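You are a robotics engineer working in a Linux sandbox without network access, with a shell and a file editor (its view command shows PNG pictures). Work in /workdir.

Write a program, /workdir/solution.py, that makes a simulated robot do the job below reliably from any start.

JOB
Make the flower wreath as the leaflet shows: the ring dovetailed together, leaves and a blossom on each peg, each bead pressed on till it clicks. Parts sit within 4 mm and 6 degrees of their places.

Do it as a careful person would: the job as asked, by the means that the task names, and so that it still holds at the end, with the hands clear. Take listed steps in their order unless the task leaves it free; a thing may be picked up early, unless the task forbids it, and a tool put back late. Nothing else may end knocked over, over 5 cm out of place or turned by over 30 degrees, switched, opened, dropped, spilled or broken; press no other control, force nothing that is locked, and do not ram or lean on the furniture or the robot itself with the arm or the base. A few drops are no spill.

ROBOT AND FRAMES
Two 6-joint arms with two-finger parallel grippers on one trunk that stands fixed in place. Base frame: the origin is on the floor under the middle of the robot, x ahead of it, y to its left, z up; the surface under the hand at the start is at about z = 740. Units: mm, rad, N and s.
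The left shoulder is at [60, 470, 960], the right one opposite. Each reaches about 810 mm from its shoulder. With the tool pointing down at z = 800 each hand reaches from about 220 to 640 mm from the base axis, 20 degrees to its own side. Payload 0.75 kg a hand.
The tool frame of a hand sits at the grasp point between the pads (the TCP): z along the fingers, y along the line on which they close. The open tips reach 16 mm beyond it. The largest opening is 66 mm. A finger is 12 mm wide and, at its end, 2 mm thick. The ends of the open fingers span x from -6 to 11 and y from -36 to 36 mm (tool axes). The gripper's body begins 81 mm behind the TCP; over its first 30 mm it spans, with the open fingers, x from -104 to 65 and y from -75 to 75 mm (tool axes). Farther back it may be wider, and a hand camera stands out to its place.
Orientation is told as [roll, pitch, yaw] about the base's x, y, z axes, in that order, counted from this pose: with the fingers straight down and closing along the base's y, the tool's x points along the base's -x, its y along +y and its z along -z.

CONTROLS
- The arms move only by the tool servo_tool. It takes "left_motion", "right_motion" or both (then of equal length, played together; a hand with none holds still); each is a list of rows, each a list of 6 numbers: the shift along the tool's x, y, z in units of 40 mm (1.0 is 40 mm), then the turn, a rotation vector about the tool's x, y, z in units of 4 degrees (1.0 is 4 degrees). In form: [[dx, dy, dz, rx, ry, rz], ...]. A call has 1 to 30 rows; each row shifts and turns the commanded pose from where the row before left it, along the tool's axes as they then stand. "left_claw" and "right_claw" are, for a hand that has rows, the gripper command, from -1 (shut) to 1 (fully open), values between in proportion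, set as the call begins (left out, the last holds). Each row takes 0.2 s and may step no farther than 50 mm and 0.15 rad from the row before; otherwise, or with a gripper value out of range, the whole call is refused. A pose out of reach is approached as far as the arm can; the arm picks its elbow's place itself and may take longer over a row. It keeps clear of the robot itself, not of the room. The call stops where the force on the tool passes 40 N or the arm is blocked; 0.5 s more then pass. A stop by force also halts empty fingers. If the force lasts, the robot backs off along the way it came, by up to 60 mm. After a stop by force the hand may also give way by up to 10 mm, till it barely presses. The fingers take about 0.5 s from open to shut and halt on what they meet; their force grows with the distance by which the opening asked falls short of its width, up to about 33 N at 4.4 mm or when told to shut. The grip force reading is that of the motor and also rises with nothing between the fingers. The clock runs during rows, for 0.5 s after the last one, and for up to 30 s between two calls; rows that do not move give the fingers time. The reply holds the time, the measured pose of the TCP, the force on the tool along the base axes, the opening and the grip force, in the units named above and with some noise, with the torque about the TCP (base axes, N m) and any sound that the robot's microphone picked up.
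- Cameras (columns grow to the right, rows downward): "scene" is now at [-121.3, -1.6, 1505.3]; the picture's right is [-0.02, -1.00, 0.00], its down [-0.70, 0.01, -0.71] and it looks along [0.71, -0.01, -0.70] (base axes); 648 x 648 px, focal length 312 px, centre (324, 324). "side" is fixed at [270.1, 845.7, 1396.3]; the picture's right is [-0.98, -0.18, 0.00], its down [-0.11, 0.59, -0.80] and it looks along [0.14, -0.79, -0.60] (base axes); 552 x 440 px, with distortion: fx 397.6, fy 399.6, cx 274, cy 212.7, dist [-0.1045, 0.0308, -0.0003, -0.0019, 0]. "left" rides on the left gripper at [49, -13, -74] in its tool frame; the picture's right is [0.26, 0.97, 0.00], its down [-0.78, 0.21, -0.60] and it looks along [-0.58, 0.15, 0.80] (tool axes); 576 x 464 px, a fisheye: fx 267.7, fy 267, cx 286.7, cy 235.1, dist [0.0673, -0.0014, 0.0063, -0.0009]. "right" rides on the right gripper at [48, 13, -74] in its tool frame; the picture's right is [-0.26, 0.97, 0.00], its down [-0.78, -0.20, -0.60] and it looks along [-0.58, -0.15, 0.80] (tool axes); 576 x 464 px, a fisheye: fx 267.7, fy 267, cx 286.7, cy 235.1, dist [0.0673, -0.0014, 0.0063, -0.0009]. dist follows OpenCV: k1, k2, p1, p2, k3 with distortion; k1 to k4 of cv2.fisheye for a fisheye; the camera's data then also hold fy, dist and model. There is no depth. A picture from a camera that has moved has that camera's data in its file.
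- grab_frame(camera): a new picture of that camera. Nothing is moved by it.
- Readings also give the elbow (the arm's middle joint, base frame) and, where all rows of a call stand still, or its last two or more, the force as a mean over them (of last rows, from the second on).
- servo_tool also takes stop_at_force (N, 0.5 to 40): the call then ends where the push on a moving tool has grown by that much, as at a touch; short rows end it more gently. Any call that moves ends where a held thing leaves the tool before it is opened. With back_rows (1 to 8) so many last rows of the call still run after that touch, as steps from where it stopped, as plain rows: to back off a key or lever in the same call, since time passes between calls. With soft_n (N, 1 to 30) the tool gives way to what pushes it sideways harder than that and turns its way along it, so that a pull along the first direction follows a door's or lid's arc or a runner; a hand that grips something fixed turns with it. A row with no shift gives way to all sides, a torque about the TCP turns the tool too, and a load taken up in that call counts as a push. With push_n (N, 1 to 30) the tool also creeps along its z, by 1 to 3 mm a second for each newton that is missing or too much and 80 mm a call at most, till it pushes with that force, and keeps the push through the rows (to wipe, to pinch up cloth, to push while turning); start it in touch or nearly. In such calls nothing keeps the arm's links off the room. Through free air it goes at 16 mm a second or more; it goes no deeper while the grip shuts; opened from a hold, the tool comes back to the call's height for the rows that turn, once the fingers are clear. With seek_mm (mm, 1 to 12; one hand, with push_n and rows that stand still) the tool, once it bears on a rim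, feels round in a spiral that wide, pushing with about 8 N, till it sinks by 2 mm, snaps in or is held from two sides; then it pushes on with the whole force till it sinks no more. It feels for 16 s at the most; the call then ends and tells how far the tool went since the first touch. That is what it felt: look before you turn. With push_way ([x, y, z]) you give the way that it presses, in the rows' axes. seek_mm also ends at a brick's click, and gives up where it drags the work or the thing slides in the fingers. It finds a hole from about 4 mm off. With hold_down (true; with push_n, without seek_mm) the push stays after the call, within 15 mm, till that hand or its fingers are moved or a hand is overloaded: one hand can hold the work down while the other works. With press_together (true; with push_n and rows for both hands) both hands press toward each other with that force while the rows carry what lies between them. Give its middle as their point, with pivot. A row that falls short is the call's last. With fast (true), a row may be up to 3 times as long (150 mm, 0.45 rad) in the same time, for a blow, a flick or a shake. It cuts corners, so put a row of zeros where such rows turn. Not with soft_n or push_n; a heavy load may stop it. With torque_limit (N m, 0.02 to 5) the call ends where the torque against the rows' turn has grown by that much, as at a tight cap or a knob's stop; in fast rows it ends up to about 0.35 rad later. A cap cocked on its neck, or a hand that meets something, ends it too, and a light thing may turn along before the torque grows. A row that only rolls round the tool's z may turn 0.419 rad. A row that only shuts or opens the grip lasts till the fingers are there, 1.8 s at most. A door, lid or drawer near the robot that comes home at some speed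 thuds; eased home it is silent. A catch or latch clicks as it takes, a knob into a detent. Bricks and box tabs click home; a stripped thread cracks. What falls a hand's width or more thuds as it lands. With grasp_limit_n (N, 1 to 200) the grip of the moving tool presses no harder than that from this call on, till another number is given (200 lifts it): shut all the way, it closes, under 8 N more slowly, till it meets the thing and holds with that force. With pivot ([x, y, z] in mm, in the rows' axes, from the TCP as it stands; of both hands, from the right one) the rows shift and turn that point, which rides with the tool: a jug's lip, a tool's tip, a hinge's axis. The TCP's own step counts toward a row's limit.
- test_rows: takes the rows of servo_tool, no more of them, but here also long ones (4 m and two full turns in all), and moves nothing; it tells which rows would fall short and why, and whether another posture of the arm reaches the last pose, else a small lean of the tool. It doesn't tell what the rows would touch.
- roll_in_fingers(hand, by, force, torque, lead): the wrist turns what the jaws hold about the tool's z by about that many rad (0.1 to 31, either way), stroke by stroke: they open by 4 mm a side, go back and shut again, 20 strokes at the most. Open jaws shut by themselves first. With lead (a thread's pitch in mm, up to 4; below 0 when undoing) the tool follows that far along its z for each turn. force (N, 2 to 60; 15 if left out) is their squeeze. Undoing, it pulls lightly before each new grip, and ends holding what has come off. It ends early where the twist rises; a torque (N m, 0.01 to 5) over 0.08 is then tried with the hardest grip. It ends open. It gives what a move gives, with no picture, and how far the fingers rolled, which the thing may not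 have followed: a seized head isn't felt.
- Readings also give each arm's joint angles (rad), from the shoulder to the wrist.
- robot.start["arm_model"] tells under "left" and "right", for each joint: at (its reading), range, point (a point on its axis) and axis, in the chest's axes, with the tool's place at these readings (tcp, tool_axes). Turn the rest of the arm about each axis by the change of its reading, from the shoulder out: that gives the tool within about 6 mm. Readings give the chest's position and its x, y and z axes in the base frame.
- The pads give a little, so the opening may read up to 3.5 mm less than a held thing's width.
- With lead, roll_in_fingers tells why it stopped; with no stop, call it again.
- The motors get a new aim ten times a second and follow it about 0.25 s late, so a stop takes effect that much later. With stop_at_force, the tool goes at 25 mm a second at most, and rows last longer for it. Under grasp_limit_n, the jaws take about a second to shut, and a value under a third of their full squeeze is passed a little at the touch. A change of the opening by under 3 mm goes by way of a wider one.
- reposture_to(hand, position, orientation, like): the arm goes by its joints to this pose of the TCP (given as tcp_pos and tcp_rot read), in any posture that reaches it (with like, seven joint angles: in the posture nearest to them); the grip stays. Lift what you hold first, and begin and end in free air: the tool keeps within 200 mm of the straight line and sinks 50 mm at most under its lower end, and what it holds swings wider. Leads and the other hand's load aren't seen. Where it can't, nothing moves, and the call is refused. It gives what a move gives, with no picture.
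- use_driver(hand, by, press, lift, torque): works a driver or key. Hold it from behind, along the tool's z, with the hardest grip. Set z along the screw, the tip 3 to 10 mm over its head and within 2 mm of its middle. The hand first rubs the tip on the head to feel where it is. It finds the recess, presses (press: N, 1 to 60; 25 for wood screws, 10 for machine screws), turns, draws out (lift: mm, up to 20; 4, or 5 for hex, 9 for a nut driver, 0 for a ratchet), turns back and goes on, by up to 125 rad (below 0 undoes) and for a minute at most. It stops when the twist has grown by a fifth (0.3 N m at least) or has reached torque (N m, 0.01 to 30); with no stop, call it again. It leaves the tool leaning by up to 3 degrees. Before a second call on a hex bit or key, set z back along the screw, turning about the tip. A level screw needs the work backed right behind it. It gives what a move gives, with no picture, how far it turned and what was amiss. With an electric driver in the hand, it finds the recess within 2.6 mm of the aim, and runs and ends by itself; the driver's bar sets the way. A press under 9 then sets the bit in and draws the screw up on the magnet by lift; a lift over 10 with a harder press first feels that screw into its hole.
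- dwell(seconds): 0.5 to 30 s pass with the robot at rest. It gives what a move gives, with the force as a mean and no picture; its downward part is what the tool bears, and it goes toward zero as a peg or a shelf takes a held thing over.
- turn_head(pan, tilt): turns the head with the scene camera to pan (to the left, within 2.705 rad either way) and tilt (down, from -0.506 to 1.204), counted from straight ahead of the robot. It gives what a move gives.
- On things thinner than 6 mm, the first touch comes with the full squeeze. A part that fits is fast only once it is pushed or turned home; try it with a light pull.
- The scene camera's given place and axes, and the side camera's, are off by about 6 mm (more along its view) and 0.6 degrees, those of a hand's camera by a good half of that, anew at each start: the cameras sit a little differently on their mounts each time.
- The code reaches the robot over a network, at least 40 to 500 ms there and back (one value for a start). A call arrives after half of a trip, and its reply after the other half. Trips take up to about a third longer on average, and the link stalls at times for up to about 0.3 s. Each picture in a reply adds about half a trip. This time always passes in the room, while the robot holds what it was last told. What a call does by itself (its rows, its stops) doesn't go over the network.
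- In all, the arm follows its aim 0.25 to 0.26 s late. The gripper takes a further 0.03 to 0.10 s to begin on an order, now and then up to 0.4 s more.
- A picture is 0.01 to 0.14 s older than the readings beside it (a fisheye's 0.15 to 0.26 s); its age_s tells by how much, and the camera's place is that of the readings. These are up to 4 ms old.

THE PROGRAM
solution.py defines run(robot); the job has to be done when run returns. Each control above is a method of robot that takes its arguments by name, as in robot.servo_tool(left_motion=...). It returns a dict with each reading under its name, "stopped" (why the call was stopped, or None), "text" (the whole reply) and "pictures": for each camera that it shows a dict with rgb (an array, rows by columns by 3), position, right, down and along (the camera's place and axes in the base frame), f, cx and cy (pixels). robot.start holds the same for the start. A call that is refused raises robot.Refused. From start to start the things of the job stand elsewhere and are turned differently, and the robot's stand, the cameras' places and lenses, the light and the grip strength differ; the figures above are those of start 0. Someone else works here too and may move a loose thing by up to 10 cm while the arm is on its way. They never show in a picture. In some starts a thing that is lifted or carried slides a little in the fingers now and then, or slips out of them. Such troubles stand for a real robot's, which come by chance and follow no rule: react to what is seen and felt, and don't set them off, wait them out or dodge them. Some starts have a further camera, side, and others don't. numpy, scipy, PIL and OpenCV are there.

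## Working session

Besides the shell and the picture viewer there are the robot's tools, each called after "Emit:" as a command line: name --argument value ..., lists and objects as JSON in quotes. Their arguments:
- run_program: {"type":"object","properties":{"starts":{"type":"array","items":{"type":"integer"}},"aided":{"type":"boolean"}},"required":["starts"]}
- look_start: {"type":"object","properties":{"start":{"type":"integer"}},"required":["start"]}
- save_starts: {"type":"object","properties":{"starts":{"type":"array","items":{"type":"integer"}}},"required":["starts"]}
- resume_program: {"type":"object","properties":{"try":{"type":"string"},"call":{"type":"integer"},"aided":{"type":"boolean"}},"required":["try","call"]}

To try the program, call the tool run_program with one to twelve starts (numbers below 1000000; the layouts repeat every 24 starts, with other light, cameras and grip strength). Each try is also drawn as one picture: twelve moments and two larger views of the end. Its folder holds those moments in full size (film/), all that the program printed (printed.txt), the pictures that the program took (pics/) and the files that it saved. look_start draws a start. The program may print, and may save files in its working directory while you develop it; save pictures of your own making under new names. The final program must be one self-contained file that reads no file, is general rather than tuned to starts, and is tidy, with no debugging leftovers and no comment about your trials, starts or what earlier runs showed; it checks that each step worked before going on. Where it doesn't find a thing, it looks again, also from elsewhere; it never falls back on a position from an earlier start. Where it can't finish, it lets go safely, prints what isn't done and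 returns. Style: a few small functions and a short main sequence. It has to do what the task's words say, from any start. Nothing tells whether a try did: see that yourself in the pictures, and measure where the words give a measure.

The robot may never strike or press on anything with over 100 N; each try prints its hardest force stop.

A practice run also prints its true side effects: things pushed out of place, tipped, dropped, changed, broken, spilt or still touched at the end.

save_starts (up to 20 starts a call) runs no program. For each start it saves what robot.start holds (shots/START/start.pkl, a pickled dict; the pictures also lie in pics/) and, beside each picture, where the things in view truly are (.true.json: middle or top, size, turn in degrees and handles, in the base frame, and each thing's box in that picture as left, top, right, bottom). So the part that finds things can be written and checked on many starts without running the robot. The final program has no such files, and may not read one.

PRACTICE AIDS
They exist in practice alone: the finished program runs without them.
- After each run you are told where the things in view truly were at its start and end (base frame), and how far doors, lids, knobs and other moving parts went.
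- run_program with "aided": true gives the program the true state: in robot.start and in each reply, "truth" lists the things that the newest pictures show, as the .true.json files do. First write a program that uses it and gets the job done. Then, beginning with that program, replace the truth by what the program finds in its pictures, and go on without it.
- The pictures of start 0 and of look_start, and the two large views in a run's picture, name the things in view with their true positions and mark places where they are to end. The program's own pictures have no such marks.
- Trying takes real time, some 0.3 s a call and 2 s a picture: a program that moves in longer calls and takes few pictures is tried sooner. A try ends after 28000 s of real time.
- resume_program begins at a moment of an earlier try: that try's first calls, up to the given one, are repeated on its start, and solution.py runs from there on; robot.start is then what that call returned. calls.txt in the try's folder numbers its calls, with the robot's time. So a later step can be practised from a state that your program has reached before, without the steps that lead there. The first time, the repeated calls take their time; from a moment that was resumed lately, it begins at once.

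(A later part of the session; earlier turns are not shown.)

```bash
cd /workdir && ls && wc -l src/* dev/*.py
```

```text
dev
pics
runs
shots
solution.py
src
start0
tmp
   105 src/a_geometry.py
   134 src/b_parts.py
   180 src/c_vision.py
   222 src/d_arms.py
   208 src/e_world.py
   147 src/f_plan.py
   202 src/g_skills.py
    33 src/h_main.py
    25 dev/a.py
    31 dev/b.py
    33 dev/base0.py
     7 dev/build.py
    31 dev/cam.py
    56 dev/debug.py
    38 dev/e1.py
    17 dev/exp_fric.py
    34 dev/fake.py
    31 dev/fitbead.py
    44 dev/fitfinger.py
    21 dev/fitfric.py
    83 dev/fitseg.py
    55 dev/kin.py
    13 dev/mont.py
     9 dev/shapes0.py
  1245 dev/sol.py
     4 dev/sub.py
    19 dev/t_survey.py
   130 dev/vis0.py
  3157 total
```

```bash
cd /workdir && cat src/a_* src/b_*
```

```text
"""Makes the flower wreath.

The head camera finds the parts. The hand cameras then follow their edges, and one Kalman
filter keeps the poses of all parts together with the errors of the arms' readings.
Lengths are in mm and angles in rad; a pose is a 4 x 4 matrix.
"""
import collections
import itertools

import cv2
import numpy as np
from numpy import pi, radians
from numpy.linalg import inv, norm, solve

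UP = np.array([0.0, 0.0, 1.0])


# ---------------------------------------------------------------------------- geometry

def pose(at=(0, 0, 0), turn=(0, 0, 0)):
    """The pose with this position and rotation vector."""
    T = np.eye(4)
    T[:3, :3] = cv2.Rodrigues(np.array(turn, float))[0]
    T[:3, 3] = at
    return T


def about(axis, angle):
    """A turn about the axis "x", "y" or "z"."""
    return pose(turn=np.eye(3)["xyz".index(axis)] * angle)


def stepped(T, step):
    """T after a shift and a turn along its own axes."""
    return T @ pose(step[:3], step[3:])


def step_to(A, B):
    """The step that leads from A to B."""
    D = inv(A) @ B
    return np.r_[D[:3, 3], cv2.Rodrigues(D[:3, :3])[0].ravel()]


def raised(T, height):
    return pose((0, 0, height)) @ T


def apply(T, points):
    """The points moved by a pose, or by each of many poses."""
    return np.asarray(points) @ np.swapaxes(T[..., :3, :3], -1, -2) + (T[:3, 3] if T.ndim == 2 else T[:, None, :3, 3])


def adjoint(T):
    """Turns a small step in T's own frame into the same step in the frame that T is given in."""
    R = T[:3, :3]
    return np.block([[R, np.cross(T[:3, 3], R.T).T], [np.zeros((3, 3)), R]])


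def unit(v):
    return v / (norm(v, axis=-1, keepdims=True) + 1e-12)


def polar(radius, angle):
    return np.stack([radius * np.cos(angle), radius * np.sin(angle)], -1)


def at_height(points, z):
    return np.concatenate([points, np.full(np.shape(points)[:-1] + (1,), z)], -1)


def yaw_of(T):
    return np.arctan2(T[1, 0], T[0, 0])


def tilt_of(T):
    return np.arccos(np.clip(T[..., 2, 2], -1, 1))


def flat(T, z):
    """T laid level at this height."""
    return pose((T[0, 3], T[1, 3], z), yaw_of(T) * UP)


def grid(low, high, cell):
    return np.stack(np.meshgrid(*(np.arange(a, b + cell / 2, cell) for a, b in zip(low, high)), indexing="ij"), -1)


def along_loop(corners, count):
    """Evenly spaced places on a closed polygon: the corner before each, and the share of that side."""
    run = np.r_[0, np.cumsum(norm(np.roll(corners, -1, 0) - corners, axis=1))]
    places = np.interp((np.arange(count) + 0.5) / count * run[-1], run, np.arange(len(run)))
    return places.astype(int), (places % 1)[:, None]


def sample(image, pixels, outside=0):
    """The image's values at these (column, row) places, given as a list or as a grid."""
    grid = np.asarray(pixels, np.float32)
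    values = cv2.remap(image, grid if grid.ndim == 3 else grid[None], None, cv2.INTER_LINEAR,
                       borderValue=outside)
    return values if grid.ndim == 3 else values[0]


def spread(xy, z, tilt, yaw):
    """The covariance of a pose from its deviations in mm and degrees."""
    return np.diag(np.r_[xy, xy, z, radians([tilt, tilt, yaw])] ** 2)
# ------------------------------------------------------------------ shapes of the parts

class Plate:
    """A flat outline (counter-clockwise) between two heights. With no hue it only hides others."""

    def __init__(self, outline, low, high, hue=None):
        self.outline, self.low, self.high, self.hue = np.array(outline, float), low, high, hue
        sides = np.roll(self.outline, -1, 0) - self.outline
        corner, share = along_loop(self.outline, int(min(norm(sides, axis=1).sum() / 1.7, 400)))
        self.rim = self.outline[corner] + sides[corner] * share
        self.ways = at_height(unit(sides[corner]), 0)
        self.cell = max(0.25, np.ptp(self.outline) / 600)
        self.origin = self.outline.min(0) - 12
        filled = np.zeros(((np.ptp(self.outline, axis=0) + 24) / self.cell).astype(int)[::-1], np.uint8)
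        cv2.fillPoly(filled, [np.int32((self.outline - self.origin) / self.cell * 16)], 1, shift=4)
        self.field = self.cell * (cv2.distanceTransform(1 - filled, cv2.DIST_L2, 5)
                                  - cv2.distanceTransform(filled, cv2.DIST_L2, 5))

    def beside(self, points):
        """How far the points lie outside the outline (12 mm at most)."""
        return np.minimum(sample(self.field, (points[..., :2] - self.origin) / self.cell, 12), 12)

    def crossings(self, points, eye):
        """For the sight lines to the points: how far they miss the solid before the points, and at all."""
        way = unit(eye - points)
        run = (np.linspace(self.low, self.high, 5)[:, None] - points[:, 2]) / (way[:, 2] + 1e-9)
        miss = self.beside(points + run[..., None] * way)
        return np.where(run > 1.2, miss, 12).min(0), miss.min(0)

    def edges(self, pixels, eye):
        """Edge points, their normals in the picture, which are creases, and the side's width in pixels."""
        count = len(self.rim)
        points = np.vstack([at_height(self.rim, self.high), at_height(self.rim, self.low)])
        ways = np.tile(self.ways, (2, 1))
        places = pixels(points)
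        normals = unit(pixels(points + 0.1 * ways) - places)[:, ::-1] * (-1, 1)
        facing = (eye - points)[:, 0] * ways[:, 1] > (eye - points)[:, 1] * ways[:, 0]
        side = facing * np.tile(abs(((places[:count] - places[count:]) * normals[:count]).sum(1)), 2)
        upper = np.arange(2 * count) < count
        keep = upper | (side > 3.5)
        return points[keep], normals[keep], (upper & (side > 1.5))[keep], side[keep]


class Lump(Plate):
    """The convex hull of some points."""

    def __init__(self, points, hue):
        self.points = np.array(points, float)
        hull = cv2.convexHull(np.float32(self.points[:, :2]))[:, 0]
        super().__init__(hull, self.points[:, 2].min(), self.points[:, 2].max(), hue)

    def edges(self, pixels, eye, count=48):
        places = pixels(self.points)
        hull = cv2.convexHull(np.float32(places), returnPoints=False)[:, 0]
        corner, share = along_loop(places[hull], count)
        a, b = hull[corner], hull[(corner + 1) % len(hull)]
        normals = unit(places[b] - places[a])[:, ::-1] * (1, -1)
        return self.points[a] * (1 - share) + self.points[b] * share, normals, np.zeros(count, bool), np.zeros(count)


def lathe(profile, hue):
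    return Lump(np.vstack([at_height(polar(r, np.arange(32) * pi / 16), z) for r, z in profile]), hue)


def oblong(x, y):
    return np.array([(x, y), (-x, y), (-x, -y), (x, -y)]) / 2


def disc(radius, at=(0, 0)):
    return polar(radius, np.arange(16) * pi / 8) + at


def segment_outline():
    """A sixth of the ring about its peg, x outward: the socket lies at +y, the tab at -y."""
    def end(sign, corners):
        return apply(about("z", sign * pi / 6), at_height(np.array(corners) + (RING, 0), 0))[:, :2]
    socket = end(1, [(6.6, -0.3), (10.1, -12.6), (-10.1, -12.6), (-6.6, -0.3)])
    tab = end(-1, [(-5.9, 0.3), (-9.5, -12), (9.5, -12), (5.9, 0.3)])
    outer, inner = (polar(r, np.linspace(-1, 1, 21) * (pi / 6 - 0.3 / r)) for r in (RING + 21, RING - 21))
    return np.vstack([outer, socket, inner[::-1], tab]) - (RING, 0)


def leaf_outline():
    quarter = np.array([(47, 0), (42.9, 3.6), (38, 6.7), (33.1, 8.4), (29.1, 8.8), (31.8, 12.2), (33.8, 16.6),
                        (35.2, 21.2), (30, 22.1), (24.8, 22.3), (19.5, 20.7), (14.7, 16.8), (10.3, 10.2)])
    half = np.vstack([quarter, (quarter * (-1, 1))[:0:-1]])
    return np.vstack([half, -half])


def petal_outline(tip, long, wide, turn):
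    """Five ellipses with these half axes, reaching out to the radius tip."""
    angle = radians(np.linspace(-36, 36, 15)[:-1])
    middle = tip - long
    a, b = (np.cos(angle) / long) ** 2 + (np.sin(angle) / wide) ** 2, middle * np.cos(angle) / long ** 2
    radius = (b + np.sqrt(b * b - a * ((middle / long) ** 2 - 1))) / a
    return np.vstack([polar(radius, angle + turn + k * 2 * pi / 5) for k in range(5)])


RING = 95
TABLE = 740
BLOSSOM_ORDER = ("blue", "purple", "pink", "purple", "blue")
BOARD = Plate(segment_outline(), 0, 8.7, "wood")
RIBBON = [(27, -37), (27, -14), (38, -10), (38, 10), (27, 14), (27, 37), (-8, 39), (-25, 26), (-25, -26), (-8, -39)]
BEAD = lathe([(7.3, -7), (7.75, -4.4), (8, -1.9), (8, 0.8), (7.6, 3.1), (6.8, 4.7), (5.6, 5.8), (3.8, 6.5),
              (0.5, 6.9)], "yellow")
SHAPES = {
    "mat": [Plate(oblong(330, 260), 2.5, 3, "mat")],
    "tray": [Plate(oblong(336, 296), 9.9, 10, "felt"), Plate(oblong(340, 300), 0, 9.5)],
    "foot": [Plate(oblong(40, 420), 0, 0, "felt")],
    "leaflet": [Plate(oblong(300, 430), 0, 2)],
    "stand": [Plate(disc(8), -10, 6)],
    "bow": [BOARD, Plate(RIBBON, 9, 26)],
    "segment": [BOARD, lathe([(2.9, 14), (2.9, 28.1), (1.8, 30)], "peg"), Plate(oblong(8, 8), 9, 14)],
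    "leaf": [Plate(leaf_outline(), 0, 4, "green")],
    "bead": [BEAD],
    **{hue: [Plate(petal_outline(27.5, 13.38, 10.72, 0), 0, 2.9, hue),
             Plate(petal_outline(18.79, 8.94, 7.16, pi / 5), 2.9, 5.8, hue)] for hue in set(BLOSSOM_ORDER)},
}
SETS = {"bow": 1, "segment": 5, "leaf": 5, "blue": 2, "purple": 2, "pink": 1, "bead": 5}
RESTING = {**dict.fromkeys(SETS, TABLE + 20), "mat": TABLE, "tray": TABLE, "bow": TABLE + 3, "segment": TABLE + 5,
           "bead": TABLE + 10}
SEATS = {**dict.fromkeys(BLOSSOM_ORDER, pose((0, 0, 13))), "bow": pose(), "segment": pose(),
         "leaf": pose((0, 0, 9), pi / 2 * UP), "bead": pose((0, 0, 26))}
PLACES = {**dict.fromkeys(SETS, (1, 2, 3, 4, 5)), "bow": (0,), "blue": (1, 5), "purple": (2, 4), "pink": (3,)}
AREA = [((250, -720), (800, 800)), ((380, -520), (580, 560))]
SYMMETRY = {"leaf": 2, "blue": 5, "purple": 5, "pink": 5}

# One finger, from the middle of its tip's inner edge: x toward the camera, y outward, z ahead.
TIP = np.array([(4.95, 0, 0), (-4.95, 0, 0), (4.95, 1.63, 0), (-10.35, 1.5, -15.55), (8.03, 8.67, -15.55),
                (-8.35, 4.67, -15.55)])
FINGER = np.array([(5, 0, 0), (-5, 0, 0), (5, 1.7, 0), (-5, 1.7, 0), (16, 5, -55), (16, 27, -55), (-29, 7, -72),
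                   (-29, 30, -72), (16, 7, -75), (16, 30, -75)])
KNUCKLE = np.array([(x, y, z) for x, z in ((17, -55), (23, -61), (25, -68), (21, -75), (-20, -100))
                    for y in (6, 28)])
```

```bash
cd /workdir && cat src/c_* src/d_*
```

```text
# ----------------------------------------------------------------------------- pictures

# Colours as (log red/green, log green/blue), counted from the grey of the trays' felt.
HUES = {"wood": (0.21, 0.38), "peg": (0.32, 0.46), "green": (-0.45, 0.59), "mat": (-0.45, 0.24),
        "blue": (-0.30, -0.16), "purple": (0.36, -0.39), "pink": (0.42, -0.12), "navy": (0, -0.8),
        "yellow": (0.13, 0.72), "table": (0.17, 0.23)}


def chroma(rgb):
    levels = np.log(rgb + 4.0)
    return levels[..., :2] - levels[..., 1:]


def camera_pose(picture):
    """The camera's pose as the robot reads it."""
    u, _, v = np.linalg.svd(np.array([picture["right"], picture["down"], picture["along"]], float).T)
    T = pose(picture["position"])
    T[:3, :3] = u @ v
    return T


class View:
    """A picture with its lens, the pose it was taken from, its colour cast and its blind parts."""

    def __init__(self, picture, T, cast):
        self.rgb, self.T, self.cast = np.float32(picture["rgb"]), T, cast
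        self.focal = np.array([picture["f"], picture.get("fy", picture["f"])])
        self.centre = np.array([picture["cx"], picture["cy"]])
        self.fisheye = picture.get("model") == "fisheye"
        self.bend = np.r_[1, picture.get("dist", [])[:4 if self.fisheye else 2]][::-1]
        self.blind = cv2.dilate(np.uint8(cv2.blur(self.rgb.max(2), (5, 5)) < 5), np.ones((15, 15)))

    def pixels(self, points, T=None):
        """Where points show, given in the frame T or else in the base frame."""
        seen = apply(inv(self.T) if T is None else inv(self.T) @ T, points)
        off = np.hypot(seen[..., 0], seen[..., 1]) + 1e-9
        angle = np.arctan2(off, seen[..., 2])
        angle = angle if self.fisheye else np.tan(np.minimum(angle, 1.4))
        radius = angle * np.polyval(self.bend, np.minimum(angle, 1.5) ** 2)
        return seen[..., :2] * (radius / off)[..., None] * self.focal + self.centre

    def rays(self, pixels):
        """The sight lines through these pixels, along the base axes."""
        flat = (pixels - self.centre) / self.focal
        angle = radius = norm(flat, axis=-1, keepdims=True)
        for _ in range(10):
            angle = radius / np.polyval(self.bend, angle ** 2)
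        angle = angle if self.fisheye else np.arctan(angle)
        return np.concatenate([unit(flat) * np.sin(angle), np.cos(angle)], -1) @ self.T[:3, :3].T

    def shows(self, pixels):
        return sample(self.blind, pixels, 1) == 0

    def likeness(self, rgb, hue):
        """How well colours match a hue, from 0 to 1."""
        if hue == "black":
            return np.clip(1.2 - rgb.mean(-1) / 130, 0, 1)
        colour = chroma(rgb) - self.cast
        if hue == "felt":
            return np.clip(1.25 - norm(colour, axis=-1) / 0.25, 0, 1)
        a, b = np.array(HUES[hue]) / np.dot(HUES[hue], HUES[hue])
        along, across = colour @ (a, b), abs(colour @ (-b, a))
        return np.clip(np.minimum(along - 1.5 * across, 9 if hue == "yellow" else 5 - 2 * along), 0, 1)


def find_edges(view, solid, T, others, reach):
    """Seeks the solid's edges up to reach pixels from where they should show.

    others are (solid, pose) pairs that may hide it. Gives for each edge point that should show:
    the point, its normal, the pixel found, its weight (0 if none) and whether it must be found.
    """
    eye = view.T[:3, 3]
    points, normals, faint, side = solid.edges(lambda p: view.pixels(p, T), apply(inv(T), eye))
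    places = view.pixels(points, T)
    visible = view.shows(places + 3 * normals) & view.shows(places - 3 * normals)
    if type(solid) is Plate:
        visible &= solid.crossings(points, apply(inv(T), eye))[0] > -0.4
    for other, where in others:
        before, anywhere = other.crossings(apply(inv(where) @ T, points), apply(inv(where), eye))
        visible &= before > 0.8
        if other.hue == solid.hue or {other.hue, solid.hue} == {"wood", "peg"}:
            faint |= anywhere < 1.5
    points, normals, faint, side, places = (a[visible] for a in (points, normals, faint, side, places))
    if not len(points):
        return points, normals, places, side, faint
    run = np.arange(-reach - 2, reach + 2.1, 0.5)
    rgb = sample(view.rgb, places[:, None] + normals[:, None] * run[:, None])
    match, run = view.likeness(rgb, solid.hue), run[4:-4]
    change = rgb[:, 2:-6] - rgb[:, 6:-2]
    contrast = norm(change, axis=-1)
    right_way = np.where(faint[:, None], (change.sum(-1) > 0) | (solid.hue == "peg"),
                         np.clip(5 * (match[:, :-8] - match[:, 8:]), 0, 1))
    near = abs(run) <= np.where((side > 3.5) & (reach < 6), side / 2, reach)[:, None]
    score = contrast * np.clip(2 * match[:, :-8] - 0.5, 0, 1) * right_way * near
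    rows, peak = np.arange(len(points)), score.argmax(1)
    for _ in range(3):
        peak = peak.clip(1, len(run) - 2)
        a, b, c = (contrast[rows, peak + k] for k in (-1, 0, 1))
        offset = run[peak] + 0.25 * (c - a) / np.maximum(2 * b - a - c, abs(c - a) + 1e-6)
        peak += np.argmax([a, b, c], 0) - 1
    found = (score.max(1) > 8) & (b >= a) & (b >= c)
    weight = found * np.where(faint, 0.05 if solid.hue == "peg" else 0.3, 1) / (1 + (side * (side <= 3.5)) ** 2)
    return points, normals, places + normals * offset[:, None], weight, ~faint


class Fit:
    """The pose near T in which the solids best match the picture's edges.

    prior is T's covariance and guess a better pose to begin with. share is the part of the
    outline that was found again; (weight, pull) is the measurement in information form.
    """

    def __init__(self, view, solids, T, prior, others=(), guess=None):
        self.step = np.zeros(6) if guess is None else step_to(T, guess)
        scale = view.focal[0] / norm(T[:3, 3] - view.T[:3, 3])
        doubt = 3 * scale * np.sqrt(prior[0, 0] + prior[1, 1] + prior[5, 5] * abs(solids[0].outline).max() ** 2 / 2)
        first = np.clip(doubt, 3, max(3, min(16, 8 * scale))) if guess is None else max(3, min(7, 3 * scale))
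        for reach in [r for r in (16, 11, 7, 5, 3) if r <= first] + [2]:
            now = stepped(T, self.step)
            edges = [find_edges(view, s, now, [(o, now) for o in solids if o is not s] + list(others), reach)
                     for s in solids if s.hue]
            points, normals, found, trust, needed = (np.concatenate(column) for column in zip(*edges))
            self.hits, self.share = 0, 0.0
            if (trust > 0).sum() < 8:
                return
            for _ in range(3):
                miss = self.improve(view, T, prior, points, normals, found, trust, reach)
        self.T = stepped(T, self.step)
        hit = (trust > 0) & (abs(miss) < 1.1)
        self.hits, self.share = int(hit.sum()), (hit & needed).sum() / max(needed.sum(), 1)

    def improve(self, view, T, prior, points, normals, found, trust, reach):
        """One robust Gauss-Newton step. Gives each edge's miss in pixels."""
        nudges = np.vstack([np.zeros(3), 0.01 * np.eye(3)])[:, None]
        misses = ((view.pixels(points + nudges, stepped(T, self.step)) - found) * normals).sum(-1)
        miss, slope = misses[0], (misses[1:] - misses[0]).T / 0.01
        J = np.c_[slope, np.cross(points, slope)]
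        trust = trust / (1 + (4 * miss / reach) ** 2)
        trust = trust / ((0.15 * reach) ** 2 * max(1, trust.sum() / 25))
        self.weight = (J.T * trust) @ J
        self.pull = self.weight @ self.step - J.T @ (trust * miss)
        self.step = solve(self.weight + inv(prior), self.pull)
        return miss


def search(view, kind, low, high, z, count):
    """The count best places for a part that lies flat at height z, between the corners low and high.

    Gives (score, pose) pairs, best first; a clear match scores about 1.
    """
    solid = SHAPES[kind][0]
    cell = 1.5 if kind in SETS else 4
    half = int((norm(solid.outline, axis=1).max() + 8) / cell)
    axes = [np.arange(a - half * cell, b + (half + 1) * cell, cell) for a, b in zip(low, high)]
    pixels = view.pixels(at_height(np.stack(np.meshgrid(*axes), -1), z + solid.high * (kind != "bead")))
    rgb, shown = sample(view.rgb, pixels), view.shows(pixels)
    match = view.likeness(rgb, solid.hue)
    if solid.hue in ("wood", "yellow"):
        match = np.clip((match - 0.45) / 0.45, 0, 1)
    ribbon = np.float32(view.likeness(rgb, "navy") > 0.3) * shown
    match = np.float32(np.where(shown, match + 0.8 * ribbon * (kind == "bow"), 0.3))
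    if kind not in SETS:
        yaws = radians(np.arange(-10, 11, 2.5))
    else:
        yaws = [0] if kind == "bead" else np.arange(0, 2 * pi / SYMMETRY.get(kind, 1), radians(7.5))
    best, turn = -np.inf, 0.0
    for yaw in yaws:
        stamp = np.zeros((2 * half + 1,) * 2, np.float32)
        outline = apply(about("z", yaw), at_height(solid.outline, 0))[:, :2]
        cv2.fillPoly(stamp, [np.int32((outline / cell + half) * 16)], 1, shift=4)
        stamp -= cv2.GaussianBlur(stamp, (0, 0), 6 / cell) * (1 - 0.3 * (kind in SETS) * stamp)
        score = cv2.matchTemplate(match, stamp / stamp[stamp > 0].sum(), cv2.TM_CCORR)
        best, turn = np.maximum(best, score), np.where(score > best, yaw, turn)
    best *= (cv2.GaussianBlur(ribbon, (0, 0), 15 / cell)[half:-half, half:-half] > 0.08) == (kind == "bow")
    places = []
    for _ in range(count):
        _, score, _, (column, row) = cv2.minMaxLoc(best)
        places.append((score, pose((axes[0][column + half], axes[1][row + half], z), UP * turn[row, column])))
        cv2.circle(best, (column, row), int(0.8 * np.ptp(solid.outline, axis=0).min() / cell), -9, -1)
    return places
# --------------------------------------------------------------------------------- arms

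UPPER_ARM, FOREARM, WRIST = np.array([59.55, 0, 300]), 300, 199.75
STRAIGHT = np.arctan2(UPPER_ARM[0], UPPER_ARM[2])
DOWN = np.diag([-1.0, 1, -1, 1])
TIPS = pose((4.3, 0, 15.55))
LOWEST, HIGHEST = np.array([(-1.5, -0.8, 0.42, -2.9, 0.35, -2.9), (1.5, 1.19, 2.7, 2.9, 2.1, 2.9)])


class Trouble(Exception):
    """A step did not work out."""


class Lost(Trouble):
    """A thing is not where it was thought to be."""

    def __init__(self, thing):
        super().__init__(f"the {thing.kind} does not show where it was")
        self.thing = thing


def chain(q):
    """The tool's pose, seen from the shoulder, at these joint angles."""
    return (about("z", q[0]) @ about("y", q[1]) @ pose(UPPER_ARM, (0, q[2], 0)) @ about("z", q[3])
            @ pose(FOREARM * UP, (0, q[4], 0)) @ pose(WRIST * UP, q[5] * UP))


def unchain(T):
    """The joint angles for one pose of the tool or for many."""
    x, y, z = (T[..., :3, 3] - WRIST * T[..., :3, 2]).T
    upper = norm(UPPER_ARM)
    bend = np.arccos(np.clip((x * x + y * y + z * z - upper ** 2 - FOREARM ** 2) / (2 * upper * FOREARM), -1, 1))
    swing = np.arctan2(y, x)
    lean = np.arctan2(np.hypot(x, y), z) - np.arctan2(FOREARM * np.sin(bend), upper + FOREARM * np.cos(bend))
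    along = at_height(polar(np.sin(lean + bend), swing), 0) + np.multiply.outer(np.cos(lean + bend), UP)
    across = at_height(polar(1, swing + pi / 2), 0)
    R = np.stack([np.cross(across, along), across, along], -2) @ T[..., :3, :3]
    return np.stack([swing, lean - STRAIGHT, bend + STRAIGHT, np.arctan2(R[..., 1, 2], R[..., 0, 2]),
                     tilt_of(R), np.arctan2(R[..., 2, 1], -R[..., 2, 0])], -1)


def loads(q):
    """The part of its greatest load that each joint bears."""
    _, shoulder, elbow, roll, wrist, _ = q.T
    out, up = np.sin(shoulder + elbow), np.cos(shoulder + elbow)
    return np.stack([0 * out, np.sin(shoulder + STRAIGHT), out, out * np.sin(roll) * np.sin(wrist),
                     out * np.cos(roll) * np.cos(wrist) + up * np.sin(wrist), 0 * out], -1)


def friction(q):
    """By how much the command leads each joint when that turns backward, and when forward."""
    middle = np.array([0, -8 - 24 * loads(q)[1], -8, 0, 0.5, 0])
    play = np.array([2.7, 14 + 5 * loads(q)[1], 5.5, 2, 3, 3.5])
    return (middle - play) / 1000, (middle + play) / 1000


def both_fingers(points, opening):
    return [(points + (0, opening / 2, 0)) * (1, side, 1) for side in (1, -1)]


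class Head:
    """The scene camera and the errors of its given pose."""

    def __init__(self, robot, belief):
        self.robot, self.errors, self.cast, self.read = robot, np.zeros(6), np.zeros(2), None
        belief.add(self, spread(6, 10, 0.7, 0.7))

    def correct(self, change):
        self.errors += change

    def eye(self):
        return stepped(self.read, self.errors)

    def slopes(self):
        return np.eye(6)

    def view(self):
        picture = self.robot.grab_frame(camera="scene")["pictures"]["scene"]
        self.read = camera_pose(picture)
        return View(picture, self.eye(), self.cast)


class Arm:
    """An arm with its camera. The hand's frame lies between the finger tips.

    The errors are six each of: joint offsets, sag, base pose, hand pose, and a rest that
    changes with the posture.
    """
    REST = spread(0.9, 0.9, 0.25, 0.25)
    DOUBT = np.diag(np.r_[[0.06 ** 2] * 6, [0.02 ** 2] * 6, np.diag(spread(5, 5, 0.5, 0.5)),
                          np.diag(spread(1.5, 1.5, 0.4, 0.4)), np.diag(REST)])

    def __init__(self, robot, belief, side):
        self.robot, self.belief, self.side, self.sign = robot, belief, side, 1 if side == "left" else -1
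        self.shoulder = pose((60, 470 * self.sign, 960))
        self.errors, self.cast, self.held, self.parked = np.zeros(30), np.zeros(2), None, False
        belief.add(self, self.DOUBT)
        tool = self.tool_in(robot.start)
        self.given_mount = inv(tool) @ camera_pose(robot.start["pictures"][side])
        self.mount = inv(TIPS) @ self.given_mount
        self.q = self.command = unchain(inv(self.shoulder) @ tool)
        self.lead, self.opening = np.zeros(6), robot.start[side + "_gripper_width"]

    def correct(self, change):
        self.errors += change

    def hand(self, q=None, errors=None):
        """The hand's true pose at these joint readings."""
        q = self.q if q is None else q
        offset, sag, base, tool, rest = (self.errors if errors is None else errors).reshape(5, 6)
        return stepped(stepped(self.shoulder, base) @ chain(q + offset + sag * loads(q)) @ TIPS, tool + rest)

    def joints_for(self, hands):
        offset, sag, base, tool, rest = self.errors.reshape(5, 6)
        q = unchain(inv(stepped(self.shoulder, base)) @ hands @ inv(stepped(TIPS, tool + rest))) - offset
        return q - sag * loads(q - sag * loads(q))

    def strain(self, hands):
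        """How awkward these poses are for the arm; infinite where it does not reach."""
        q = self.joints_for(hands)
        q[:, 2] += min(0, self.errors[2] + self.errors[8] + 0.05)
        room = np.minimum(q - LOWEST, HIGHEST - q)
        return np.where(room.min(1) > 0, np.exp(-room / 0.15) @ (0, 0, 2, 1, 2, 1), np.inf)

    def eye(self):
        return self.hand() @ self.mount

    def slopes(self):
        """The camera's step for a unit of each error."""
        hand = self.hand()
        steps = [step_to(hand, self.hand(errors=self.errors + change)) for change in 1e-3 * np.eye(30)]
        return adjoint(inv(self.mount)) @ np.transpose(steps) * 1e3

    def tool_in(self, reply):
        roll, pitch, yaw = reply[self.side + "_tcp_rot"]
        return pose(reply[self.side + "_tcp_pos"], yaw * UP) @ about("y", pitch) @ about("x", roll) @ DOWN

    def note(self, tool):
        """Takes in a new reading of the tool's pose."""
        q = unchain(inv(self.shoulder) @ tool)
        backward, forward = friction(q)
        lead = np.clip(self.lead - (q - self.q), backward, forward)
        self.lead = np.where(abs(q - self.q) < 0.003, lead, np.where(q > self.q, forward, backward))
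        kept = np.exp(-norm(q - self.q) / 0.8)
        self.errors[24:] *= kept
        self.belief.fade(self.span[24:], kept, self.REST)
        self.q = q

    def view(self):
        picture = self.robot.grab_frame(camera=self.side)["pictures"][self.side]
        self.note(camera_pose(picture) @ inv(self.given_mount))
        return View(picture, self.eye(), self.cast)

    def hide_hand(self, view):
        view.blind[int(0.86 * len(view.blind)):] = 1
        for points in both_fingers(FINGER, self.opening) + both_fingers(KNUCKLE, self.opening):
            between = np.vstack([np.linspace(a, b, 6) for a, b in itertools.combinations(points, 2)])
            hull = cv2.convexHull(np.int32(view.pixels(between, self.hand())))
            cv2.fillPoly(view.blind, [hull], 1)
            cv2.polylines(view.blind, [hull], True, 1, 5)

    def find_fingers(self, view):
        """Measures how the camera sits on the hand, from where it shows the finger tips."""
        tips, hand = [Lump(points, "black") for points in both_fingers(TIP, self.opening)], self.hand()
        prior = adjoint(self.mount) @ spread(3, 3, 0.35, 0.35) @ adjoint(self.mount).T
        guesses = [hand @ pose((x, y, 0)) for x in range(-12, 13, 3) for y in range(-9, 10, 3)]
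        fit = max((Fit(view, tips, hand, prior, guess=guess) for guess in guesses), key=lambda fit: fit.hits)
        if fit.share > 0.45:
            self.mount = inv(fit.T) @ view.T
        return fit.share > 0.45

    def reposture(self, q):
        """Goes by the joints through free air. The commanded pose is known afresh after that."""
        tool = self.shoulder @ chain(q)
        R = tool @ DOWN
        angles = [np.arctan2(R[2, 1], R[2, 2]), -np.arcsin(R[2, 0]), yaw_of(R)]
        like = np.insert(q * (-self.sign, 1, 1, -self.sign, 1, -self.sign), 2, 0)
        self.robot.reposture_to(hand=self.side, position=tool[:3, 3].tolist(),
                                orientation=np.array(angles).tolist(), like=like.tolist())
        self.command = q
        self.send([q])

    def send(self, commands, opening=None):
        """Plays these commanded joint angles, one a row. Gives the text of the replies."""
        claw = {} if opening is None else {self.side + "_claw": float(np.clip(opening / 33 - 1, -1, 1))}
        text, self.parked = "", False
        for first in range(0, len(commands), 30):
            poses = [chain(q) for q in [self.command, *commands[first:first + 30]]]
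            rows = [step_to(a, b) / np.repeat([40, radians(4)], 3) for a, b in zip(poses, poses[1:])]
            reply = self.robot.servo_tool(**{self.side + "_motion": np.array(rows).tolist()}, **claw)
            self.lead += commands[:first + 30][-1] - self.command
            self.command, self.opening = commands[:first + 30][-1], reply[self.side + "_gripper_width"]
            self.note(self.tool_in(reply))
            text += reply["text"]
            if reply["stopped"] or "out of reach" in text:
                self.command = self.q
                raise Trouble(f"the {self.side} arm stopped: {reply['stopped'] or 'out of reach'}")
        return text

    def follow(self, path, opening=None, rest=2):
        """Goes through these joint readings, with the command ahead of each joint by its friction."""
        rows, lead, before = [self.command], self.lead, self.q
        bias = (self.command - self.q - self.lead) * (norm(path[-1] - self.q) < 0.15)
        for q in path:
            backward, forward = friction(q)
            lead = np.where(abs(q - before) < 0.0008, lead, np.where(q > before, forward, backward))
            step = step_to(chain(rows[-1]), chain(q + lead + bias))
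            count = 1 + int(max(norm(step[:3]) / 45, norm(step[3:]) / 0.135))
            rows.extend(np.linspace(rows[-1], q + lead + bias, count + 1)[1:])
            before = q
        return self.send(rows[1:] + rows[-1:] * rest, opening)

    def glide(self, hand, pace=15, **options):
        """Moves the hand in a straight line, by pace mm a row."""
        start = self.hand()
        step = step_to(start, hand)
        shares = np.linspace(0, 1, 2 + int(max(norm(step[:3]), 200 * norm(step[3:])) / pace))[1:]
        return self.follow([self.joints_for(stepped(start, step * share)) for share in shares], **options)

    def grip(self, opening):
        """Moves the fingers alone."""
        self.send([self.command] * 3, opening)
```

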